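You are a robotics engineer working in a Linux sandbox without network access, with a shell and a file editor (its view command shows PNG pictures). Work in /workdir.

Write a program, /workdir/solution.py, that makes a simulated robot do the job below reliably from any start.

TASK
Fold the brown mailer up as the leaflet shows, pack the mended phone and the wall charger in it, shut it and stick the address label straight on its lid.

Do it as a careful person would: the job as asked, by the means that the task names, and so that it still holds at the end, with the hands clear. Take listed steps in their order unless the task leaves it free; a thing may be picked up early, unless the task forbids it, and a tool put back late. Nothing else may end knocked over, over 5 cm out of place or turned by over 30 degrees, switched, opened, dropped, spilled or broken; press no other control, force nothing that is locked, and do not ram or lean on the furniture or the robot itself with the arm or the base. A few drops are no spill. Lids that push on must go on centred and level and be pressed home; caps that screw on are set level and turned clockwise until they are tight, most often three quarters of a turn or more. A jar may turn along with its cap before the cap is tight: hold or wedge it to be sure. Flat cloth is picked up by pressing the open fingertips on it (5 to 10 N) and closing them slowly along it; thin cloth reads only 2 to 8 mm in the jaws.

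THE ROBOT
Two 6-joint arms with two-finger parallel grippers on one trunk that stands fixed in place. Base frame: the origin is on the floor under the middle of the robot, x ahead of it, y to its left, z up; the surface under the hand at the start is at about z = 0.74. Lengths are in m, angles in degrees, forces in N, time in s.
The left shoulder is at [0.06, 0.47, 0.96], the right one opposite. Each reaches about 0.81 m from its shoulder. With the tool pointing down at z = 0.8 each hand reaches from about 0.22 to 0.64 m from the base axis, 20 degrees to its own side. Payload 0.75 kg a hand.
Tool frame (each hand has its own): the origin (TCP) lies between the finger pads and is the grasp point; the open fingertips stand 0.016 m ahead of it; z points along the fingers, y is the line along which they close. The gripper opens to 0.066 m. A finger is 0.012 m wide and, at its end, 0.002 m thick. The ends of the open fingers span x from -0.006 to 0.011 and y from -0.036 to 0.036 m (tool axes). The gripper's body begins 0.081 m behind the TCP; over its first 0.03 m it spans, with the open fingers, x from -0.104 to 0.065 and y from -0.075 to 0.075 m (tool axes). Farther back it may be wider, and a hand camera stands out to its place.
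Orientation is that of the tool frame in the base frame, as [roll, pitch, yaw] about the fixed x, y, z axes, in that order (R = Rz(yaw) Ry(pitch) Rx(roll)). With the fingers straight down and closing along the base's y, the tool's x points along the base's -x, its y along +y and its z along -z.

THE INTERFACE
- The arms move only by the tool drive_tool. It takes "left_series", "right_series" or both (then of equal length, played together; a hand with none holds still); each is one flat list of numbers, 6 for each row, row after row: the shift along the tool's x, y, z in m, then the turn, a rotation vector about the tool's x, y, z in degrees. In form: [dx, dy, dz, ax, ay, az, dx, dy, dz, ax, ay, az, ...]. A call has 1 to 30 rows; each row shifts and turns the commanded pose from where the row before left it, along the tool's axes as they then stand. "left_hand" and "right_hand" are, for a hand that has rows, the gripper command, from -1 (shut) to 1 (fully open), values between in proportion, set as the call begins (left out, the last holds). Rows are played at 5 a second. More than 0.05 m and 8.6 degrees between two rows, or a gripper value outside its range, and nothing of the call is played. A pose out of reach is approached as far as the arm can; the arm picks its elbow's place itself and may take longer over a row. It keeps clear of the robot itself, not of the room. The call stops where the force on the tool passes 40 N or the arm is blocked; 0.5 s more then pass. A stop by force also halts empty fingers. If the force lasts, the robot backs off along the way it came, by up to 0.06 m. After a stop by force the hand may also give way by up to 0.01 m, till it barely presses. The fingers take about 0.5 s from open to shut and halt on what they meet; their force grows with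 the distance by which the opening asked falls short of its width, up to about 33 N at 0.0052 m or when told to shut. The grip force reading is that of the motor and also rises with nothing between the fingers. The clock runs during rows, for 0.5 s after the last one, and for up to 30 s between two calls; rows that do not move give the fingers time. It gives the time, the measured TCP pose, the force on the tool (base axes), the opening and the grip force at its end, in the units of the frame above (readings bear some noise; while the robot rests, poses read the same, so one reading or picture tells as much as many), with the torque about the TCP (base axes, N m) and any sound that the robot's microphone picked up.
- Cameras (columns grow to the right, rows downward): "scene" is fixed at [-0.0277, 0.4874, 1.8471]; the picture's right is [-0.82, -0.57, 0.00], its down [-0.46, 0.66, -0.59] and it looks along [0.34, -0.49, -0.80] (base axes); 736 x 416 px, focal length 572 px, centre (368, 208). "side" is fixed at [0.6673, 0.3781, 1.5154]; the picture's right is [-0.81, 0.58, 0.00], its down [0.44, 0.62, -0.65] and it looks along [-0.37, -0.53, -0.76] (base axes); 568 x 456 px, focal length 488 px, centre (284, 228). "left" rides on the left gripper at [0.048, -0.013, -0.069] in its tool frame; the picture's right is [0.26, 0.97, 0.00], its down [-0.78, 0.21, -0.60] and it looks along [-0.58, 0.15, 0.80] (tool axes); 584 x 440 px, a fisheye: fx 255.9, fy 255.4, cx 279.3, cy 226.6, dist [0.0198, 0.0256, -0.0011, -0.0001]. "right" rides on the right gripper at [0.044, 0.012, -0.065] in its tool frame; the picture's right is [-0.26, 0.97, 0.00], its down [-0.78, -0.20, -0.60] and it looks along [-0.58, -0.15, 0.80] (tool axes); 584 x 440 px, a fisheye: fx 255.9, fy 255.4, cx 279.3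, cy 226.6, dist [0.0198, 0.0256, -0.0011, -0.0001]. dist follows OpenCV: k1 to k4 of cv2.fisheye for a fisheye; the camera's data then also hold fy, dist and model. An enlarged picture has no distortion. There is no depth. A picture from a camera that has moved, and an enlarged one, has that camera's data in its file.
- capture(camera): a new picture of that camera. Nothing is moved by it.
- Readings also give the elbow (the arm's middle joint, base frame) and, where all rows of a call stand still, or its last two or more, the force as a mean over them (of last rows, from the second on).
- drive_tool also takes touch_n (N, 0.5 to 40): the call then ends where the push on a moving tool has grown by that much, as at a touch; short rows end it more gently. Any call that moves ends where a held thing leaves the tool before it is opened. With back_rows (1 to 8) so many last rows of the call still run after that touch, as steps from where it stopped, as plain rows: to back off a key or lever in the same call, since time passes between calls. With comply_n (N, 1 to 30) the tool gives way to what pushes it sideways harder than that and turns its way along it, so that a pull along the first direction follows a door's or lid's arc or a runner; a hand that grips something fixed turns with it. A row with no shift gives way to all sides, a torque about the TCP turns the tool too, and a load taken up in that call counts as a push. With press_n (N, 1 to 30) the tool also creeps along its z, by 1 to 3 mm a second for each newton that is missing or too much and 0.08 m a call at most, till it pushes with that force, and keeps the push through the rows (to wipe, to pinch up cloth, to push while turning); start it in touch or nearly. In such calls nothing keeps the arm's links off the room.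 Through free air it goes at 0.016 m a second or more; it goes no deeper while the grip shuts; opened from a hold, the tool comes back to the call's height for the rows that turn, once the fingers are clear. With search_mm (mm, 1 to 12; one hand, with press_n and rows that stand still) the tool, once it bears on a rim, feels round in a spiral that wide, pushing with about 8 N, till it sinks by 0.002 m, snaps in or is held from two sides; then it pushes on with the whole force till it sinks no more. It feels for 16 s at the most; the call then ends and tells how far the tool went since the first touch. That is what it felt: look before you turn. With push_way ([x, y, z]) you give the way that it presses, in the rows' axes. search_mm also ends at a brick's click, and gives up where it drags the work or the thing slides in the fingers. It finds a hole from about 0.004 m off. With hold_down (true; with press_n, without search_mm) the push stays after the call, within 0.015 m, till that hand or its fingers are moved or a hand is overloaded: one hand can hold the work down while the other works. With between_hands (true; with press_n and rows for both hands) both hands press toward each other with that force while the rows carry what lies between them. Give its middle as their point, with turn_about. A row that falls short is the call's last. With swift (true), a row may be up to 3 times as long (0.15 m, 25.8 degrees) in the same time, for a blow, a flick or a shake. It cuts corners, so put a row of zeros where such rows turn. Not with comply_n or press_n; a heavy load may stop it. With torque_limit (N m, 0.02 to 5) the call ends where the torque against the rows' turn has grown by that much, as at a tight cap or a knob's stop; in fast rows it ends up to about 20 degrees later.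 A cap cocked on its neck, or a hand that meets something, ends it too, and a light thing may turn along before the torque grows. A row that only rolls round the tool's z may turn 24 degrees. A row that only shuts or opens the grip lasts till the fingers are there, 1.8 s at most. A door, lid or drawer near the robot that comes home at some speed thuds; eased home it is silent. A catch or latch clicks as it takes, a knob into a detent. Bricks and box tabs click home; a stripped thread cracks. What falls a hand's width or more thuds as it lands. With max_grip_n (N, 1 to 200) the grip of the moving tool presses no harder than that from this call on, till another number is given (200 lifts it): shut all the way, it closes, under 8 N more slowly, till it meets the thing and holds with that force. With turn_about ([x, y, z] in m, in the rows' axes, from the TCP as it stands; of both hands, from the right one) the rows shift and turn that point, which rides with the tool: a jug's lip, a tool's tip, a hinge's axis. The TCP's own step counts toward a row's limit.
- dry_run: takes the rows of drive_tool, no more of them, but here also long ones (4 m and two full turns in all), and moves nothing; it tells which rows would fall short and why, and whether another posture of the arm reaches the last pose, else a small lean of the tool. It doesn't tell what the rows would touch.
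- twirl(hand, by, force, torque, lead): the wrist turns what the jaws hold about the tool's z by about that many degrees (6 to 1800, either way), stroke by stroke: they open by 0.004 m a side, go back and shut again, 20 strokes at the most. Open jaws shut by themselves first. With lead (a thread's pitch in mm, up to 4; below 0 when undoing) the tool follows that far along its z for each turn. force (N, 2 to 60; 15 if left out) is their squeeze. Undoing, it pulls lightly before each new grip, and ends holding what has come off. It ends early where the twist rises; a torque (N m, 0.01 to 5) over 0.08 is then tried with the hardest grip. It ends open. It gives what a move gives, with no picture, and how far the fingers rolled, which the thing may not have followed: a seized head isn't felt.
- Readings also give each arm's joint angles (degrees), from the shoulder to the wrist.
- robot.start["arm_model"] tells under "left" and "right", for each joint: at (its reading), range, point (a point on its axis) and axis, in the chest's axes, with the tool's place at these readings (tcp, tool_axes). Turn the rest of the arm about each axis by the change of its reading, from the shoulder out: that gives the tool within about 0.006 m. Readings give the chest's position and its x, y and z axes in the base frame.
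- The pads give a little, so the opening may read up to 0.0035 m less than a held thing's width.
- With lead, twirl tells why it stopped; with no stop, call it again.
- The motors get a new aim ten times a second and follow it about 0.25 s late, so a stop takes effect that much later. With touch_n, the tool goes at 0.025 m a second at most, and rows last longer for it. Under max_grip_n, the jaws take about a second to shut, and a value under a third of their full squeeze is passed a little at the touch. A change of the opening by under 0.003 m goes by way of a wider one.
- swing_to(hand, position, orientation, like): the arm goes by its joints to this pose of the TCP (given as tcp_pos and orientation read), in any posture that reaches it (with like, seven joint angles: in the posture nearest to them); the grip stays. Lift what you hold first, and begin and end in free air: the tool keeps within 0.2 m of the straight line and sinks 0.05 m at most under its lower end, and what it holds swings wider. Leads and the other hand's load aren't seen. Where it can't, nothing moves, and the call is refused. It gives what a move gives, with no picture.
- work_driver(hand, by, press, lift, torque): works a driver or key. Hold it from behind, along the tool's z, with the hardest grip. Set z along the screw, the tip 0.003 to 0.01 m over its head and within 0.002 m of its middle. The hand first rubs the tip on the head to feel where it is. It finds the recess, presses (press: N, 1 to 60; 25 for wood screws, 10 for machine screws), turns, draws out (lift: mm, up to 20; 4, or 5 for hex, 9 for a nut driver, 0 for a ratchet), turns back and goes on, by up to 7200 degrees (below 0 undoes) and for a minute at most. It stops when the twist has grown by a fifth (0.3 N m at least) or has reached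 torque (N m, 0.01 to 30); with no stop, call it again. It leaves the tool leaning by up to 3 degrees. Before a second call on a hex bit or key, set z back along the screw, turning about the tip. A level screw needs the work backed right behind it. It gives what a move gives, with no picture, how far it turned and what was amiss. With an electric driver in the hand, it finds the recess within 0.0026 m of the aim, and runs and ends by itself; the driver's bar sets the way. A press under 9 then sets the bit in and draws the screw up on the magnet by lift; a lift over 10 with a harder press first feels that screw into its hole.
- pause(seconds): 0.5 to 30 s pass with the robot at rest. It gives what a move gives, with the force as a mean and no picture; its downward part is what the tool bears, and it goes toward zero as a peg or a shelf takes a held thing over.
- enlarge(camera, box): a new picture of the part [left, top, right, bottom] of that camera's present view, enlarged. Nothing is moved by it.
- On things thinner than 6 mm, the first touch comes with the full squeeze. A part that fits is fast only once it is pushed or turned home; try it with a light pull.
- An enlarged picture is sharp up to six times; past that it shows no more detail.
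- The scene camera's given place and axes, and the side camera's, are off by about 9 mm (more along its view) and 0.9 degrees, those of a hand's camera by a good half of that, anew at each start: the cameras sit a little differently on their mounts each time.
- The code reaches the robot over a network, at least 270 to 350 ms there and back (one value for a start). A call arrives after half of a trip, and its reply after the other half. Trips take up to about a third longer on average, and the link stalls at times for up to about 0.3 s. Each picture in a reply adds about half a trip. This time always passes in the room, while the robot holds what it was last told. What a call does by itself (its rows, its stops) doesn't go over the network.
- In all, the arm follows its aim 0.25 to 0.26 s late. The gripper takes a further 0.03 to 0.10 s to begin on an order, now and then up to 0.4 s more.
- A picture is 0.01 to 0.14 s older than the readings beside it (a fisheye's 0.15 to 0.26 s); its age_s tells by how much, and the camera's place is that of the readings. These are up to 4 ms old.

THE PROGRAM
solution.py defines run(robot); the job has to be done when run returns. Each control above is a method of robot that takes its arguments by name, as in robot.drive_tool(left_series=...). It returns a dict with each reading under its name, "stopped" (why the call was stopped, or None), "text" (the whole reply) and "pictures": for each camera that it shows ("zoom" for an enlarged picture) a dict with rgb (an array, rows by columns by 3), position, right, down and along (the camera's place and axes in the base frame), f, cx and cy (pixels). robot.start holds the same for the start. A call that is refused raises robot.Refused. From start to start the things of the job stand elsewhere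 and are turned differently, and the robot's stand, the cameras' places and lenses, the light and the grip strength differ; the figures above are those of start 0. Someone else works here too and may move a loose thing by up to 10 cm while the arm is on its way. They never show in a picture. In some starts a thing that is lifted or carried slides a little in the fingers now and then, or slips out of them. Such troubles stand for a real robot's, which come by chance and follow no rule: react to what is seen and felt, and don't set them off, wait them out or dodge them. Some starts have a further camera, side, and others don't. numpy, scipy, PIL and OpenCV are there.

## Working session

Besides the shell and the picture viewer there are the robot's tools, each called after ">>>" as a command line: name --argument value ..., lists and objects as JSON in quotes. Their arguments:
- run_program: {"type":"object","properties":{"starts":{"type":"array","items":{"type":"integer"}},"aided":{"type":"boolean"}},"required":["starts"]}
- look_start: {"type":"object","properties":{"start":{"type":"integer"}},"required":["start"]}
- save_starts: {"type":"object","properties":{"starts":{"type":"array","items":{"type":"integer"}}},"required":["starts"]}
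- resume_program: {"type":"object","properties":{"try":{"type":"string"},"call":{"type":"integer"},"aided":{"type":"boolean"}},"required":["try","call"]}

Start 0 reads:
t: 0.0
left_tcp_pos: [0.3463, 0.0675, 1.0044]
left_orientation: [178.9, -0.7, 179.8]
left_force: [0.0, 0.9, 0.0]
left_torque: [-0.03, 0.03, -0.03]
left_finger_gap: 0.066
left_finger_force: 0.0
left_joint angles: [54.6, 29.3, 0.0, 58.6, -0.1, 93.5, 54.3]
left_elbow: [0.1767, 0.3082, 1.1954]
right_tcp_pos: [0.3217, -0.2675, 1.0796]
right_orientation: [-179.4, -0.7, 180.0]
right_force: [0.7, -0.8, 0.2]
right_torque: [-0.01, 0.03, -0.05]
right_finger_gap: 0.0657
right_finger_force: 0.1
right_joint angles: [37.7, -4.7, 0.0, 91.8, 0.0, 93.9, 37.6]
right_elbow: [0.0881, -0.4495, 1.2633]
chest position: [0.0, -0.0001, 0.96]
chest axes: [[1.0, -0.0002, 0.0], [0.0002, 1.0, 0.0], [0.0, 0.0, 1.0]]
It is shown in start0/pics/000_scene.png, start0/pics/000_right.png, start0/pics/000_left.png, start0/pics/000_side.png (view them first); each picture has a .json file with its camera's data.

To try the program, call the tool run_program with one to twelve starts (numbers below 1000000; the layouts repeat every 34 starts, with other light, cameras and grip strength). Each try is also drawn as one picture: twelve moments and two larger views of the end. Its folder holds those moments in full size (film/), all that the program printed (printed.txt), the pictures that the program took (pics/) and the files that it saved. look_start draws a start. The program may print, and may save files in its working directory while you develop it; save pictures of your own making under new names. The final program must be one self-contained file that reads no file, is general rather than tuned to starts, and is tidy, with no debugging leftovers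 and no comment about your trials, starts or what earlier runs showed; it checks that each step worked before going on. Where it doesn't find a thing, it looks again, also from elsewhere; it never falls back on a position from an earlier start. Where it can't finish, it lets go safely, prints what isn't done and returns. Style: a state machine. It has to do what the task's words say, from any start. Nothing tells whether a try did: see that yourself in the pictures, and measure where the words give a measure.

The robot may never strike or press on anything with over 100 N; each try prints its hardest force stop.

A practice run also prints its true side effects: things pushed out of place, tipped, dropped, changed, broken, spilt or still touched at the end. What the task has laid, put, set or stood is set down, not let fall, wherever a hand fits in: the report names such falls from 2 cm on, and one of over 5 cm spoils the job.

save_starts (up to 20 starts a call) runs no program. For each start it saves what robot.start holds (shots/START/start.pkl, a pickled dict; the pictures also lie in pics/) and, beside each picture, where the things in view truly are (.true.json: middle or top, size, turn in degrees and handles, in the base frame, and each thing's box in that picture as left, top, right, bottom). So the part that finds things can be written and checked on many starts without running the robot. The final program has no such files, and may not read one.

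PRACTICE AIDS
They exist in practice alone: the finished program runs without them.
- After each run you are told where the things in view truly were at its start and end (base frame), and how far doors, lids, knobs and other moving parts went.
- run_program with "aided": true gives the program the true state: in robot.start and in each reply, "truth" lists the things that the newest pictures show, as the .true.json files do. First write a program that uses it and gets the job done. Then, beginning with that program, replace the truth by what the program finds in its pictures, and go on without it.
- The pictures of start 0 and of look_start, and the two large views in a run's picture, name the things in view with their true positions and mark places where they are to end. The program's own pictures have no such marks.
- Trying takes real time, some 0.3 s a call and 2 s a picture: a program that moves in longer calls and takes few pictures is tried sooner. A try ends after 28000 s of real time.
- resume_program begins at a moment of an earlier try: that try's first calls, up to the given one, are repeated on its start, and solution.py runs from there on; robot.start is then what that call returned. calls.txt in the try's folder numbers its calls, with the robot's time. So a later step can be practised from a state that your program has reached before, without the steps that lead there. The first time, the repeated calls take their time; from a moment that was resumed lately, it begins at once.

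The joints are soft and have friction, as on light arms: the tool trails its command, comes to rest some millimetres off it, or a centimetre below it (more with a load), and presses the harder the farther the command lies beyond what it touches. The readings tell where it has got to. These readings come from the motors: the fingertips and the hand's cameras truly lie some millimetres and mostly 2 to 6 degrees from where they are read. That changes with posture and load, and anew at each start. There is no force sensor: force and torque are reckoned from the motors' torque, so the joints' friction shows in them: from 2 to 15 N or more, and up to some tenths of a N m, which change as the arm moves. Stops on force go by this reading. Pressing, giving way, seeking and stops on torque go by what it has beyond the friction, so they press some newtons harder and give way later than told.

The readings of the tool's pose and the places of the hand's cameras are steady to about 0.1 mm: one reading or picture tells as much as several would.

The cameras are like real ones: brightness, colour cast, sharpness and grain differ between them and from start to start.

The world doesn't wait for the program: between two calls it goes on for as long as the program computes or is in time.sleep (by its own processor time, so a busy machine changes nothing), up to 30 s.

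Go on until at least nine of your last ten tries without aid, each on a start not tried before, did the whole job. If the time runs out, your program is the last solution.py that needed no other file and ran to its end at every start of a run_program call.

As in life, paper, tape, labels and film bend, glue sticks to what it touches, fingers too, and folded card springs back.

```bash
cd /workdir; ls -laR . | head -60; nproc; free -g; python3 -V
```

```text
.:
total 16
drwxr-xr-x  4 agent agent 4096 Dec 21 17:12 .
drwxr-xr-x 22 root  root  4096 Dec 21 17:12 ..
drwxr-xr-x  2 agent agent 4096 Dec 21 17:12 pics
drwxr-xr-x  3 agent agent 4096 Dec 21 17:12 start0

./pics:
total 8
drwxr-xr-x 2 agent agent 4096 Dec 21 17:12 .
drwxr-xr-x 4 agent agent 4096 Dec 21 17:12 ..

./start0:
total 12
drwxr-xr-x 3 agent agent 4096 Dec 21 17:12 .
drwxr-xr-x 4 agent agent 4096 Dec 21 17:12 ..
drwxr-xr-x 2 agent agent 4096 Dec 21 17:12 pics

./start0/pics:
total 1504
drwxr-xr-x 2 agent agent   4096 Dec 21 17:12 .
drwxr-xr-x 3 agent agent   4096 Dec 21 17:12 ..
-rw-r--r-- 1 agent agent    274 Jan  1  1970 000_left.json
-rw-r--r-- 1 agent agent 364180 Jan  1  1970 000_left.png
-rw-r--r-- 1 agent agent    277 Jan  1  1970 000_right.json
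-rw-r--r-- 1 agent agent 339699 Jan  1  1970 000_right.png
-rw-r--r-- 1 agent agent    200 Jan  1  1970 000_scene.json
-rw-r--r-- 1 agent agent 425853 Jan  1  1970 000_scene.png
-rw-r--r-- 1 agent agent    195 Jan  1  1970 000_side.json
-rw-r--r-- 1 agent agent 381988 Jan  1  1970 000_side.png
2
               total        used        free      shared  buff/cache   available
Mem:               3           0           3           0           0           3
Swap:              0           0           0
Python 3.13.15
```

View /workdir/start0/pics/000_scene.png

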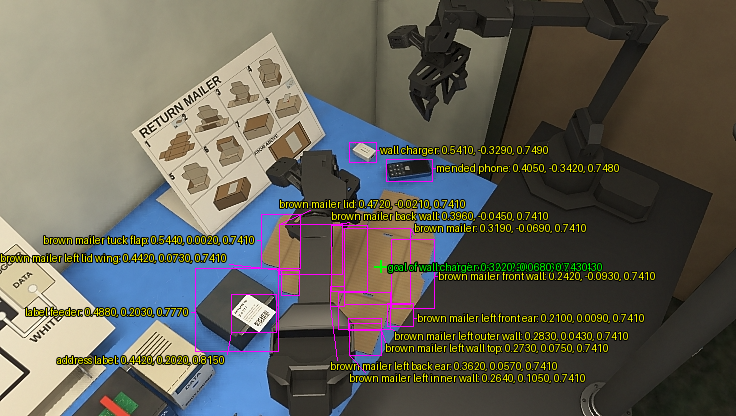

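View /workdir/start0/pics/000_side.png

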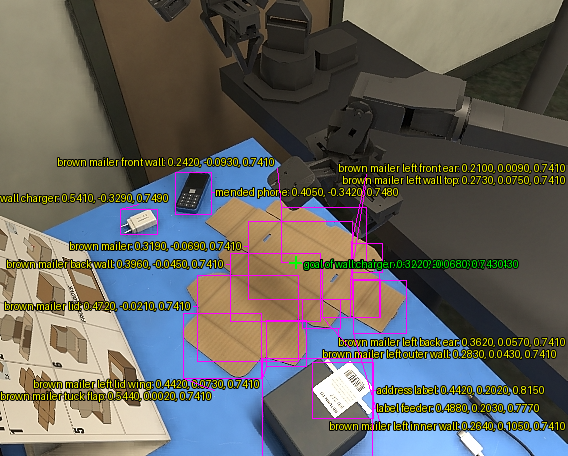

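View /workdir/start0/pics/000_left.png

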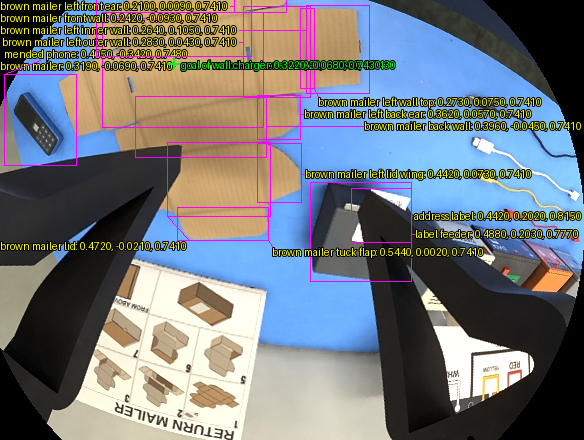

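View /workdir/start0/pics/000_right.png

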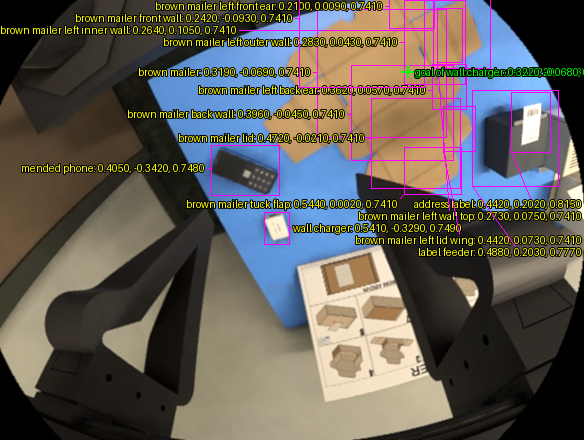

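>>> save_starts --starts '[0,1,2,3,4,5,6,7,8,9,10,11,12,13,14,15,16]'

```text
shots/0: start.pkl, pics/000_scene.true.json, pics/000_right.true.json, pics/000_left.true.json, pics/000_side.true.json
shots/1: start.pkl, pics/000_scene.true.json, pics/000_right.true.json, pics/000_left.true.json, pics/000_side.true.json
shots/2: start.pkl, pics/000_scene.true.json, pics/000_right.true.json, pics/000_left.true.json, pics/000_side.true.json
shots/3: start.pkl, pics/000_scene.true.json, pics/000_right.true.json, pics/000_left.true.json, pics/000_side.true.json
shots/4: start.pkl, pics/000_scene.true.json, pics/000_right.true.json, pics/000_left.true.json, pics/000_side.true.json
shots/5: start.pkl, pics/000_scene.true.json, pics/000_right.true.json, pics/000_left.true.json, pics/000_side.true.json
shots/6: start.pkl, pics/000_scene.true.json, pics/000_right.true.json, pics/000_left.true.json, pics/000_side.true.json
shots/7: start.pkl, pics/000_scene.true.json, pics/000_right.true.json, pics/000_left.true.json, pics/000_side.true.json
shots/8: start.pkl, pics/000_scene.true.json, pics/000_right.true.json, pics/000_left.true.json, pics/000_side.true.json
shots/9: start.pkl, pics/000_scene.true.json, pics/000_right.true.json, pics/000_left.true.json, pics/000_side.true.json
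shots/10: start.pkl, pics/000_scene.true.json, pics/000_right.true.json, pics/000_left.true.json, pics/000_side.true.json
shots/11: start.pkl, pics/000_scene.true.json, pics/000_right.true.json, pics/000_left.true.json, pics/000_side.true.json
shots/12: start.pkl, pics/000_scene.true.json, pics/000_right.true.json, pics/000_left.true.json, pics/000_side.true.json
shots/13: start.pkl, pics/000_scene.true.json, pics/000_right.true.json, pics/000_left.true.json, pics/000_side.true.json
shots/14: start.pkl, pics/000_scene.true.json, pics/000_right.true.json, pics/000_left.true.json, pics/000_side.true.json
shots/15: start.pkl, pics/000_scene.true.json, pics/000_right.true.json, pics/000_left.true.json, pics/000_side.true.json
shots/16: start.pkl, pics/000_scene.true.json, pics/000_right.true.json, pics/000_left.true.json, pics/000_side.true.json
```

```bash
cd /workdir; cat start0/pics/*.json; pip list 2>/dev/null
```

```text
{"position": [0.2995, 0.0542, 1.0728], "right": [-0.2515, 0.9676, 0.0209], "down": [0.784, 0.1911, 0.5906], "along": [0.5675, 0.1649, -0.8067], "f": 255.9, "cx": 279.3, "cy": 226.6, "fy": 255.4, "dist": [0.0198, 0.0256, -0.0011, -0.0001], "model": "fisheye", "age_s": 0.206}{"position": [0.2783, -0.2547, 1.1441], "right": [0.256, 0.9665, -0.0143], "down": [0.7838, -0.1988, 0.5883], "along": [0.5659, -0.1618, -0.8084], "f": 255.9, "cx": 279.3, "cy": 226.6, "fy": 255.4, "dist": [0.0198, 0.0256, -0.0011, -0.0001], "model": "fisheye", "age_s": 0.196}{"position": [-0.0277, 0.4874, 1.8471], "right": [-0.8232, -0.5678, 0.0], "down": [-0.4564, 0.6617, -0.5949], "along": [0.3378, -0.4897, -0.8038], "f": 571.5, "cx": 368.0, "cy": 208.0, "age_s": 0.101}{"position": [0.6673, 0.3781, 1.5154], "right": [-0.8146, 0.58, 0.0], "down": [0.4432, 0.6225, -0.645], "along":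 [-0.3741, -0.5255, -0.7642], "f": 487.8, "cx": 284.0, "cy": 228.0, "age_s": 0.074}
```

```bash
cd /workdir; ls shots/0 shots/0/pics; python3 - <<'E'
import pickle, json
s=pickle.load(open('shots/0/start.pkl','rb'))
for k,v in s.items():
    if k=='pictures':
        for c,p in v.items(): print(c,{a:(b.shape if hasattr(b,'shape') and a=='rgb' else b) for a,b in p.items()})
    else: print(k,':',v)
for c in ['scene','right','left','side']:
    d=json.load(open(f'shots/0/pics/000_{c}.true.json'))
    print(c)
    if isinstance(d,dict):
        for k,v in d.items():
            if isinstance(v,list):
                for x in v: print('  ',k,x)
            else: print('  ',k,v)
    else:
        for x in d: print('  ',x)
E
python3 -c "import numpy,scipy,cv2,PIL;print(numpy.__version__,scipy.__version__,cv2.__version__,PIL.__version__)"; python3 -c "import matplotlib"; python3 -c "import mujoco"; which gcc g++ cc
```

```text
shots/0:
pics
start.pkl

shots/0/pics:
000_left.json
000_left.png
000_left.true.json
000_right.json
000_right.png
000_right.true.json
000_scene.json
000_scene.png
000_scene.true.json
000_side.json
000_side.png
000_side.true.json
stopped : None
text : t: 0.0
left_tcp_pos: [0.3463, 0.0675, 1.0044]
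left_orientation: [178.9, -0.7, 179.8]
left_force: [0.0, 0.9, 0.0]
left_torque: [-0.03, 0.03, -0.03]
left_finger_gap: 0.066
left_finger_force: 0.0
left_joint angles: [54.6, 29.3, 0.0, 58.6, -0.1, 93.5, 54.3]
left_elbow: [0.1767, 0.3082, 1.1954]
right_tcp_pos: [0.3217, -0.2675, 1.0796]
right_orientation: [-179.4, -0.7, 180.0]
right_force: [0.7, -0.8, 0.2]
right_torque: [-0.01, 0.03, -0.05]
right_finger_gap: 0.0657
right_finger_force: 0.1
right_joint angles: [37.7, -4.7, 0.0, 91.8, 0.0, 93.9, 37.6]
right_elbow: [0.0881, -0.4495, 1.2633]
chest position: [0.0, -0.0001, 0.96]
chest axes: [[1.0, -0.0002, 0.0], [0.0002, 1.0, 0.0], [0.0, 0.0, 1.0]]
t : 0.0
left_tcp_pos : [0.3463, 0.0675, 1.0044]
left_orientation : [178.9, -0.7, 179.8]
left_force : [0.0, 0.9, 0.0]
left_torque : [-0.03, 0.03, -0.03]
left_finger_gap : 0.066
left_finger_force : 0.0
left_joint angles : [54.6, 29.3, 0.0, 58.6, -0.1, 93.5, 54.3]
left_elbow : [0.1767, 0.3082, 1.1954]
right_tcp_pos : [0.3217, -0.2675, 1.0796]
right_orientation : [-179.4, -0.7, 180.0]
right_force : [0.7, -0.8, 0.2]
right_torque : [-0.01, 0.03, -0.05]
right_finger_gap : 0.0657
right_finger_force : 0.1
right_joint angles : [37.7, -4.7, 0.0, 91.8, 0.0, 93.9, 37.6]
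right_elbow : [0.0881, -0.4495, 1.2633]
chest position : [0.0, -0.0001, 0.96]
chest axes : [[1.0, -0.0002, 0.0], [0.0002, 1.0, 0.0], [0.0, 0.0, 1.0]]
scene {'position': array([-0.0277,  0.4874,  1.8471]), 'right': array([-0.8232, -0.5678,  0.    ]), 'down': array([-0.4564,  0.6617, -0.5949]), 'along': array([ 0.3378, -0.4897, -0.8038]), 'f': 571.5, 'cx': 368.0, 'cy': 208.0, 'age_s': 0.101, 'rgb': (416, 736, 3)}
right {'position': array([ 0.2783, -0.2547,  1.1441]), 'right': array([ 0.256 ,  0.9665, -0.0143]), 'down': array([ 0.7838, -0.1988,  0.5883]), 'along': array([ 0.5659, -0.1618, -0.8084]), 'f': 255.9, 'cx': 279.3, 'cy': 226.6, 'fy': 255.4, 'dist': array([ 0.0198,  0.0256, -0.0011, -0.0001]), 'model': 'fisheye', 'age_s': 0.196, 'rgb': (440, 584, 3)}
left {'position': array([0.2995, 0.0542, 1.0728]), 'right': array([-0.2515,  0.9676,  0.0209]), 'down': array([0.784 , 0.1911, 0.5906]), 'along': array([ 0.5675,  0.1649, -0.8067]), 'f': 255.9, 'cx': 279.3, 'cy': 226.6, 'fy': 255.4, 'dist': array([ 0.0198,  0.0256, -0.0011, -0.0001]), 'model': 'fisheye', 'age_s': 0.206, 'rgb': (440, 584, 3)}
side {'position': array([0.6673, 0.3781, 1.5154]), 'right': array([-0.8146,  0.58  ,  0.    ]), 'down': array([ 0.4432,  0.6225, -0.645 ]), 'along': array([-0.3741, -0.5255, -0.7642]), 'f': 487.8, 'cx': 284.0, 'cy': 228.0, 'age_s': 0.074, 'rgb': (456, 568, 3)}
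arm_model : {'left': {'at': [54.6, 29.27, 0.0, 58.55, -0.05, 93.48, 54.34], 'range': [[-175.0, 175.0], [-104.0, 70.0], [0.0, 0.0], [2.0, 178.0], [-175.0, 175.0], [-105.0, 126.0], [-175.0, 175.0]], 'point': [[0.06, 0.47, -0.0481], [0.06, 0.47, 0.0], [0.06, 0.47, 0.0], [0.1751, 0.3081, 0.2326], [0.2908, 0.1452, 0.2402], [0.3487, 0.0638, 0.244], [0.3474, 0.0657, 0.1393]], 'axis': [[0.0, 0.0, -1.0], [0.8151, 0.5793, 0.0], [0.0, 0.0, 0.0], [0.8151, 0.5793, 0.0], [-0.5789, 0.8145, -0.0381], [0.8151, 0.5793, 0.0009], [0.0124, -0.019, 0.9997]], 'slides': [False, False, False, False, False, False, False], 'tcp': [0.3463, 0.0675, 0.0443], 'tool_axes': [[-0.9999, 0.0035, 0.0117], [0.0037, 0.9998, 0.0189], [-0.0116, 0.019, -0.9998]]}, 'right': {'at': [37.73, -4.72, 0.0, 91.77, -0.01, 93.92, 37.62], 'range': [[-175.0, 175.0], [-104.0, 70.0], [0.0, 0.0], [2.0, 178.0], [-175.0, 175.0], [-105.0, 126.0], [-175.0, 175.0]], 'point': [[0.06, -0.47, -0.048], [0.06, -0.47, 0.0], [0.06, -0.47, 0.0], [0.0874, -0.4488, 0.3039], [0.2454, -0.3266, 0.3142], [0.3244, -0.2655, 0.3193], [0.323, -0.2666, 0.2146]], 'axis': [[0.0, 0.0, 1.0], [-0.6119, 0.7909, 0.0], [0.0, 0.0, 0.0], [-0.6119, 0.7909, 0.0], [0.7899, 0.6111, 0.0515], [-0.6119, 0.7909, -0.0002], [-0.0132, -0.0105, -0.9999]], 'slides': [False, False, False, False, False, False, False], 'tcp': [0.3218, -0.2676, 0.1196], 'tool_axes': [[-0.9999, -0.001, 0.0124], [-0.0012, 0.9999, -0.0105], [-0.0124, -0.0105, -0.9999]]}}
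scene
   time_s 0.0
   things {'name': 'brown mailer', 'centre': [0.319, -0.069, 0.741], 'size': [0.176, 0.103, 0.003], 'yaw': -73.0, 'tilt': 0, 'foot_top_z': [0.74, 0.743], 'box': [344, 228, 410, 304]}
   things {'name': 'mended phone', 'centre': [0.405, -0.342, 0.748], 'size': [0.112, 0.049, 0.016], 'yaw': 44.0, 'tilt': 0, 'foot_top_z': [0.74, 0.756], 'box': [386, 159, 432, 181]}
   things {'name': 'brown mailer inside', 'top': [0.322, -0.068, 0.743], 'size': [0.132, 0.076], 'yaw': -73.0}
   things {'name': 'wall charger', 'centre': [0.541, -0.329, 0.749], 'size': [0.069, 0.035, 0.018], 'yaw': -3.0, 'tilt': 0, 'foot_top_z': [0.74, 0.758], 'box': [349, 142, 376, 162]}
   things {'name': 'address label', 'centre': [0.442, 0.202, 0.815], 'size': [0.052, 0.074, 0.0], 'yaw': -89.0, 'tilt': 0, 'foot_top_z': [0.815, 0.816], 'box': [231, 294, 276, 332]}
   things {'name': 'brown mailer left back ear', 'centre': [0.362, 0.057, 0.741], 'handles': [[0.354, 0.072, 0.741]], 'moves': 'turns', 'axis': [0.95, 0.3, 0.0], 'pivot': [0.371, 0.036, 0.741], 'now': 0.0, 'shut_open': [90.0, 0.0], 'box': [330, 286, 344, 306]}
   things {'name': 'brown mailer left outer wall', 'centre': [0.283, 0.043, 0.741], 'moves': 'turns', 'axis': [0.95, 0.3, 0.0], 'pivot': [0.292, 0.015, 0.741], 'now': -0.0, 'shut_open': [90.0, 0.0], 'box': [338, 292, 390, 329]}
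   things {'name': 'brown mailer left wall top', 'centre': [0.273, 0.075, 0.741], 'moves': 'turns', 'axis': [0.95, 0.3, 0.0], 'pivot': [0.274, 0.071, 0.741], 'now': -0.0, 'shut_open': [90.0, 0.0], 'box': [348, 318, 381, 330]}
   things {'name': 'brown mailer left inner wall', 'centre': [0.264, 0.105, 0.741], 'handles': [[0.257, 0.126, 0.741]], 'moves': 'turns', 'axis': [0.95, 0.3, 0.0], 'pivot': [0.272, 0.078, 0.741], 'now': -0.0, 'shut_open': [90.0, 0.0], 'box': [349, 323, 381, 355]}
   things {'name': 'brown mailer left lid wing', 'centre': [0.442, 0.073, 0.741], 'handles': [[0.446, 0.096, 0.741]], 'moves': 'turns', 'axis': [0.95, 0.3, 0.0], 'pivot': [0.447, 0.052, 0.741], 'now': 0.0, 'shut_open': [90.0, 0.0], 'box': [281, 270, 299, 295]}
   things {'name': 'brown mailer back wall', 'centre': [0.396, -0.045, 0.741], 'moves': 'turns', 'axis': [0.3, -0.95, 0.0], 'pivot': [0.368, -0.054, 0.741], 'now': -0.0, 'shut_open': [90.0, 0.0], 'box': [331, 225, 367, 291]}
   things {'name': 'brown mailer left front ear', 'centre': [0.21, 0.009, 0.741], 'handles': [[0.209, 0.027, 0.741]], 'moves': 'turns', 'axis': [0.95, 0.3, 0.0], 'pivot': [0.215, -0.013, 0.741], 'now': -0.0, 'shut_open': [90.0, 0.0], 'box': [387, 303, 413, 326]}
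   things {'name': 'brown mailer lid', 'centre': [0.472, -0.021, 0.741], 'moves': 'turns', 'axis': [0.3, -0.95, 0.0], 'pivot': [0.424, -0.036, 0.741], 'now': -0.0, 'shut_open': [90.0, 0.0], 'box': [279, 224, 342, 274]}
   things {'name': 'label feeder', 'centre': [0.488, 0.203, 0.777], 'size': [0.12, 0.118, 0.075], 'yaw': -89.0, 'tilt': 0, 'foot_top_z': [0.74, 0.815], 'box': [195, 268, 278, 351]}
   things {'name': 'brown mailer front wall', 'centre': [0.242, -0.093, 0.741], 'moves': 'turns', 'axis': [-0.3, 0.95, 0.0], 'pivot': [0.269, -0.085, 0.741], 'now': 0.0, 'shut_open': [90.0, 0.0], 'box': [391, 239, 434, 308]}
   things {'name': 'brown mailer tuck flap', 'centre': [0.544, 0.002, 0.741], 'handles': [[0.561, 0.007, 0.741]], 'moves': 'turns', 'axis': [0.3, -0.95, 0.0], 'pivot': [0.519, -0.006, 0.741], 'now': -0.0, 'shut_open': [90.0, 0.0], 'box': [261, 214, 300, 268]}
right
   time_s 0.0
   things {'name': 'brown mailer', 'centre': [0.319, -0.069, 0.741], 'size': [0.176, 0.103, 0.003], 'yaw': -73.0, 'tilt': 0, 'foot_top_z': [0.74, 0.743], 'box': [317, 9, 446, 137]}
   things {'name': 'mended phone', 'centre': [0.405, -0.342, 0.748], 'size': [0.112, 0.049, 0.016], 'yaw': 44.0, 'tilt': 0, 'foot_top_z': [0.74, 0.756], 'box': [211, 145, 279, 195]}
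   things {'name': 'brown mailer inside', 'top': [0.322, -0.068, 0.743], 'size': [0.132, 0.076], 'yaw': -73.0}
   things {'name': 'wall charger', 'centre': [0.541, -0.329, 0.749], 'size': [0.069, 0.035, 0.018], 'yaw': -3.0, 'tilt': 0, 'foot_top_z': [0.74, 0.758], 'box': [264, 212, 289, 244]}
   things {'name': 'address label', 'centre': [0.442, 0.202, 0.815], 'size': [0.052, 0.074, 0.0], 'yaw': -89.0, 'tilt': 0, 'foot_top_z': [0.815, 0.816], 'box': [511, 92, 550, 152]}
   things {'name': 'brown mailer left back ear', 'centre': [0.362, 0.057, 0.741], 'handles': [[0.354, 0.072, 0.741]], 'moves': 'turns', 'axis': [0.95, 0.3, 0.0], 'pivot': [0.371, 0.036, 0.741], 'now': 0.0, 'shut_open': [90.0, 0.0], 'box': [432, 64, 466, 109]}
   things {'name': 'brown mailer left outer wall', 'centre': [0.283, 0.043, 0.741], 'moves': 'turns', 'axis': [0.95, 0.3, 0.0], 'pivot': [0.292, 0.015, 0.741], 'now': -0.0, 'shut_open': [90.0, 0.0], 'box': [404, 0, 465, 84]}
   things {'name': 'brown mailer left wall top', 'centre': [0.273, 0.075, 0.741], 'moves': 'turns', 'axis': [0.95, 0.3, 0.0], 'pivot': [0.274, 0.071, 0.741], 'now': -0.0, 'shut_open': [90.0, 0.0], 'box': [437, 8, 462, 62]}
   things {'name': 'brown mailer left inner wall', 'centre': [0.264, 0.105, 0.741], 'handles': [[0.257, 0.126, 0.741]], 'moves': 'turns', 'axis': [0.95, 0.3, 0.0], 'pivot': [0.272, 0.078, 0.741], 'now': -0.0, 'shut_open': [90.0, 0.0], 'box': [433, -11, 490, 68]}
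   things {'name': 'brown mailer left lid wing', 'centre': [0.442, 0.073, 0.741], 'handles': [[0.446, 0.096, 0.741]], 'moves': 'turns', 'axis': [0.95, 0.3, 0.0], 'pivot': [0.447, 0.052, 0.741], 'now': 0.0, 'shut_open': [90.0, 0.0], 'box': [443, 106, 475, 151]}
   things {'name': 'brown mailer back wall', 'centre': [0.396, -0.045, 0.741], 'moves': 'turns', 'axis': [0.3, -0.95, 0.0], 'pivot': [0.368, -0.054, 0.741], 'now': -0.0, 'shut_open': [90.0, 0.0], 'box': [351, 65, 453, 160]}
   things {'name': 'brown mailer left front ear', 'centre': [0.21, 0.009, 0.741], 'handles': [[0.209, 0.027, 0.741]], 'moves': 'turns', 'axis': [0.95, 0.3, 0.0], 'pivot': [0.215, -0.013, 0.741], 'now': -0.0, 'shut_open': [90.0, 0.0], 'box': [389, -17, 434, 28]}
   things {'name': 'brown mailer lid', 'centre': [0.472, -0.021, 0.741], 'moves': 'turns', 'axis': [0.3, -0.95, 0.0], 'pivot': [0.424, -0.036, 0.741], 'now': -0.0, 'shut_open': [90.0, 0.0], 'box': [371, 98, 460, 188]}
   things {'name': 'label feeder', 'centre': [0.488, 0.203, 0.777], 'size': [0.12, 0.118, 0.075], 'yaw': -89.0, 'tilt': 0, 'foot_top_z': [0.74, 0.815], 'box': [472, 90, 558, 186]}
   things {'name': 'brown mailer front wall', 'centre': [0.242, -0.093, 0.741], 'moves': 'turns', 'axis': [-0.3, 0.95, 0.0], 'pivot': [0.269, -0.085, 0.741], 'now': 0.0, 'shut_open': [90.0, 0.0], 'box': [299, -19, 424, 87]}
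   things {'name': 'brown mailer tuck flap', 'centre': [0.544, 0.002, 0.741], 'handles': [[0.561, 0.007, 0.741]], 'moves': 'turns', 'axis': [0.3, -0.95, 0.0], 'pivot': [0.519, -0.006, 0.741], 'now': -0.0, 'shut_open': [90.0, 0.0], 'box': [404, 147, 461, 194]}
left
   time_s 0.0
   things {'name': 'brown mailer', 'centre': [0.319, -0.069, 0.741], 'size': [0.176, 0.103, 0.003], 'yaw': -73.0, 'tilt': 0, 'foot_top_z': [0.74, 0.743], 'box': [102, 12, 263, 127]}
   things {'name': 'mended phone', 'centre': [0.405, -0.342, 0.748], 'size': [0.112, 0.049, 0.016], 'yaw': 44.0, 'tilt': 0, 'foot_top_z': [0.74, 0.756], 'box': [4, 74, 76, 165]}
   things {'name': 'brown mailer inside', 'top': [0.322, -0.068, 0.743], 'size': [0.132, 0.076], 'yaw': -73.0}
   things {'name': 'wall charger', 'centre': [0.541, -0.329, 0.749], 'size': [0.069, 0.035, 0.018], 'yaw': -3.0, 'tilt': 0, 'foot_top_z': [0.74, 0.758]}
   things {'name': 'address label', 'centre': [0.442, 0.202, 0.815], 'size': [0.052, 0.074, 0.0], 'yaw': -89.0, 'tilt': 0, 'foot_top_z': [0.815, 0.816], 'box': [351, 188, 411, 242]}
   things {'name': 'brown mailer left back ear', 'centre': [0.362, 0.057, 0.741], 'handles': [[0.354, 0.072, 0.741]], 'moves': 'turns', 'axis': [0.95, 0.3, 0.0], 'pivot': [0.371, 0.036, 0.741], 'now': 0.0, 'shut_open': [90.0, 0.0], 'box': [257, 95, 300, 139]}
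   things {'name': 'brown mailer left outer wall', 'centre': [0.283, 0.043, 0.741], 'moves': 'turns', 'axis': [0.95, 0.3, 0.0], 'pivot': [0.292, 0.015, 0.741], 'now': -0.0, 'shut_open': [90.0, 0.0], 'box': [243, 6, 310, 97]}
   things {'name': 'brown mailer left wall top', 'centre': [0.273, 0.075, 0.741], 'moves': 'turns', 'axis': [0.95, 0.3, 0.0], 'pivot': [0.274, 0.071, 0.741], 'now': -0.0, 'shut_open': [90.0, 0.0], 'box': [300, 8, 314, 88]}
   things {'name': 'brown mailer left inner wall', 'centre': [0.264, 0.105, 0.741], 'handles': [[0.257, 0.126, 0.741]], 'moves': 'turns', 'axis': [0.95, 0.3, 0.0], 'pivot': [0.272, 0.078, 0.741], 'now': -0.0, 'shut_open': [90.0, 0.0], 'box': [306, 5, 369, 93]}
   things {'name': 'brown mailer left lid wing', 'centre': [0.442, 0.073, 0.741], 'handles': [[0.446, 0.096, 0.741]], 'moves': 'turns', 'axis': [0.95, 0.3, 0.0], 'pivot': [0.447, 0.052, 0.741], 'now': 0.0, 'shut_open': [90.0, 0.0], 'box': [257, 143, 301, 202]}
   things {'name': 'brown mailer back wall', 'centre': [0.396, -0.045, 0.741], 'moves': 'turns', 'axis': [0.3, -0.95, 0.0], 'pivot': [0.368, -0.054, 0.741], 'now': -0.0, 'shut_open': [90.0, 0.0], 'box': [135, 96, 266, 157]}
   things {'name': 'brown mailer left front ear', 'centre': [0.21, 0.009, 0.741], 'handles': [[0.209, 0.027, 0.741]], 'moves': 'turns', 'axis': [0.95, 0.3, 0.0], 'pivot': [0.215, -0.013, 0.741], 'now': -0.0, 'shut_open': [90.0, 0.0], 'box': [234, -34, 286, 12]}
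   things {'name': 'brown mailer lid', 'centre': [0.472, -0.021, 0.741], 'moves': 'turns', 'axis': [0.3, -0.95, 0.0], 'pivot': [0.424, -0.036, 0.741], 'now': -0.0, 'shut_open': [90.0, 0.0], 'box': [167, 142, 270, 216]}
   things {'name': 'label feeder', 'centre': [0.488, 0.203, 0.777], 'size': [0.12, 0.118, 0.075], 'yaw': -89.0, 'tilt': 0, 'foot_top_z': [0.74, 0.815], 'box': [310, 182, 411, 281]}
   things {'name': 'brown mailer front wall', 'centre': [0.242, -0.093, 0.741], 'moves': 'turns', 'axis': [-0.3, 0.95, 0.0], 'pivot': [0.269, -0.085, 0.741], 'now': 0.0, 'shut_open': [90.0, 0.0], 'box': [96, -34, 251, 56]}
   things {'name': 'brown mailer tuck flap', 'centre': [0.544, 0.002, 0.741], 'handles': [[0.561, 0.007, 0.741]], 'moves': 'turns', 'axis': [0.3, -0.95, 0.0], 'pivot': [0.519, -0.006, 0.741], 'now': -0.0, 'shut_open': [90.0, 0.0], 'box': [177, 207, 268, 240]}
side
   time_s 0.0
   things {'name': 'brown mailer', 'centre': [0.319, -0.069, 0.741], 'size': [0.176, 0.103, 0.003], 'yaw': -73.0, 'tilt': 0, 'foot_top_z': [0.74, 0.743], 'box': [248, 221, 352, 299]}
   things {'name': 'mended phone', 'centre': [0.405, -0.342, 0.748], 'size': [0.112, 0.049, 0.016], 'yaw': 44.0, 'tilt': 0, 'foot_top_z': [0.74, 0.756], 'box': [175, 172, 211, 214]}
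   things {'name': 'brown mailer inside', 'top': [0.322, -0.068, 0.743], 'size': [0.132, 0.076], 'yaw': -73.0}
   things {'name': 'wall charger', 'centre': [0.541, -0.329, 0.749], 'size': [0.069, 0.035, 0.018], 'yaw': -3.0, 'tilt': 0, 'foot_top_z': [0.74, 0.758], 'box': [120, 209, 157, 234]}
   things {'name': 'address label', 'centre': [0.442, 0.202, 0.815], 'size': [0.052, 0.074, 0.0], 'yaw': -89.0, 'tilt': 0, 'foot_top_z': [0.815, 0.816], 'box': [312, 362, 373, 418]}
   things {'name': 'brown mailer left back ear', 'centre': [0.362, 0.057, 0.741], 'handles': [[0.354, 0.072, 0.741]], 'moves': 'turns', 'axis': [0.95, 0.3, 0.0], 'pivot': [0.371, 0.036, 0.741], 'now': 0.0, 'shut_open': [90.0, 0.0], 'box': [302, 299, 340, 328]}
   things {'name': 'brown mailer left outer wall', 'centre': [0.283, 0.043, 0.741], 'moves': 'turns', 'axis': [0.95, 0.3, 0.0], 'pivot': [0.292, 0.015, 0.741], 'now': -0.0, 'shut_open': [90.0, 0.0], 'box': [322, 263, 379, 317]}
   things {'name': 'brown mailer left wall top', 'centre': [0.273, 0.075, 0.741], 'moves': 'turns', 'axis': [0.95, 0.3, 0.0], 'pivot': [0.274, 0.071, 0.741], 'now': -0.0, 'shut_open': [90.0, 0.0], 'box': [350, 279, 380, 317]}
   things {'name': 'brown mailer left inner wall', 'centre': [0.264, 0.105, 0.741], 'handles': [[0.257, 0.126, 0.741]], 'moves': 'turns', 'axis': [0.95, 0.3, 0.0], 'pivot': [0.272, 0.078, 0.741], 'now': -0.0, 'shut_open': [90.0, 0.0], 'box': [353, 280, 406, 333]}
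   things {'name': 'brown mailer left lid wing', 'centre': [0.442, 0.073, 0.741], 'handles': [[0.446, 0.096, 0.741]], 'moves': 'turns', 'axis': [0.95, 0.3, 0.0], 'pivot': [0.447, 0.052, 0.741], 'now': 0.0, 'shut_open': [90.0, 0.0], 'box': [266, 320, 306, 366]}
   things {'name': 'brown mailer back wall', 'centre': [0.396, -0.045, 0.741], 'moves': 'turns', 'axis': [0.3, -0.95, 0.0], 'pivot': [0.368, -0.054, 0.741], 'now': -0.0, 'shut_open': [90.0, 0.0], 'box': [230, 253, 320, 321]}
   things {'name': 'brown mailer left front ear', 'centre': [0.21, 0.009, 0.741], 'handles': [[0.209, 0.027, 0.741]], 'moves': 'turns', 'axis': [0.95, 0.3, 0.0], 'pivot': [0.215, -0.013, 0.741], 'now': -0.0, 'shut_open': [90.0, 0.0], 'box': [351, 243, 382, 272]}
   things {'name': 'brown mailer lid', 'centre': [0.472, -0.021, 0.741], 'moves': 'turns', 'axis': [0.3, -0.95, 0.0], 'pivot': [0.424, -0.036, 0.741], 'now': -0.0, 'shut_open': [90.0, 0.0], 'box': [197, 275, 298, 361]}
   things {'name': 'label feeder', 'centre': [0.488, 0.203, 0.777], 'size': [0.12, 0.118, 0.075], 'yaw': -89.0, 'tilt': 0, 'foot_top_z': [0.74, 0.815], 'box': [262, 358, 372, 456]}
   things {'name': 'brown mailer front wall', 'centre': [0.242, -0.093, 0.741], 'moves': 'turns', 'axis': [-0.3, 0.95, 0.0], 'pivot': [0.269, -0.085, 0.741], 'now': 0.0, 'shut_open': [90.0, 0.0], 'box': [281, 207, 366, 262]}
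   things {'name': 'brown mailer tuck flap', 'centre': [0.544, 0.002, 0.741], 'handles': [[0.561, 0.007, 0.741]], 'moves': 'turns', 'axis': [0.3, -0.95, 0.0], 'pivot': [0.519, -0.006, 0.741], 'now': -0.0, 'shut_open': [90.0, 0.0], 'box': [183, 313, 261, 378]}
2.3.5 1.16.1 4.12.0 12.3.0Traceback (most recent call last):
  File "<string>", line 1, in <module>
    import matplotlib
ModuleNotFoundError: No module named 'matplotlib'
which: no gcc in (/usr/local/sbin:/usr/local/bin:/usr/sbin:/usr/bin:/sbin:/bin)
which: no g++ in (/usr/local/sbin:/usr/local/bin:/usr/sbin:/usr/bin:/sbin:/bin)
which: no cc in (/usr/local/sbin:/usr/local/bin:/usr/sbin:/usr/bin:/sbin:/bin)
```

>>> save_starts --starts '[17,18,19,20,21,22,23,24,25,26,27,28,29,30,31,32,33]'

```text
shots/17: start.pkl, pics/000_scene.true.json, pics/000_right.true.json, pics/000_left.true.json, pics/000_side.true.json
shots/18: start.pkl, pics/000_scene.true.json, pics/000_right.true.json, pics/000_left.true.json, pics/000_side.true.json
shots/19: start.pkl, pics/000_scene.true.json, pics/000_right.true.json, pics/000_left.true.json, pics/000_side.true.json
shots/20: start.pkl, pics/000_scene.true.json, pics/000_right.true.json, pics/000_left.true.json, pics/000_side.true.json
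shots/21: start.pkl, pics/000_scene.true.json, pics/000_right.true.json, pics/000_left.true.json, pics/000_side.true.json
shots/22: start.pkl, pics/000_scene.true.json, pics/000_right.true.json, pics/000_left.true.json, pics/000_side.true.json
shots/23: start.pkl, pics/000_scene.true.json, pics/000_right.true.json, pics/000_left.true.json, pics/000_side.true.json
shots/24: start.pkl, pics/000_scene.true.json, pics/000_right.true.json, pics/000_left.true.json, pics/000_side.true.json
shots/25: start.pkl, pics/000_scene.true.json, pics/000_right.true.json, pics/000_left.true.json, pics/000_side.true.json
shots/26: start.pkl, pics/000_scene.true.json, pics/000_right.true.json, pics/000_left.true.json, pics/000_side.true.json
shots/27: start.pkl, pics/000_scene.true.json, pics/000_right.true.json, pics/000_left.true.json, pics/000_side.true.json
shots/28: start.pkl, pics/000_scene.true.json, pics/000_right.true.json, pics/000_left.true.json, pics/000_side.true.json
shots/29: start.pkl, pics/000_scene.true.json, pics/000_right.true.json, pics/000_left.true.json, pics/000_side.true.json
shots/30: start.pkl, pics/000_scene.true.json, pics/000_right.true.json, pics/000_left.true.json, pics/000_side.true.json
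shots/31: start.pkl, pics/000_scene.true.json, pics/000_right.true.json, pics/000_left.true.json, pics/000_side.true.json
shots/32: start.pkl, pics/000_scene.true.json, pics/000_right.true.json, pics/000_left.true.json, pics/000_side.true.json
shots/33: start.pkl, pics/000_scene.true.json, pics/000_right.true.json, pics/000_left.true.json, pics/000_side.true.json
```

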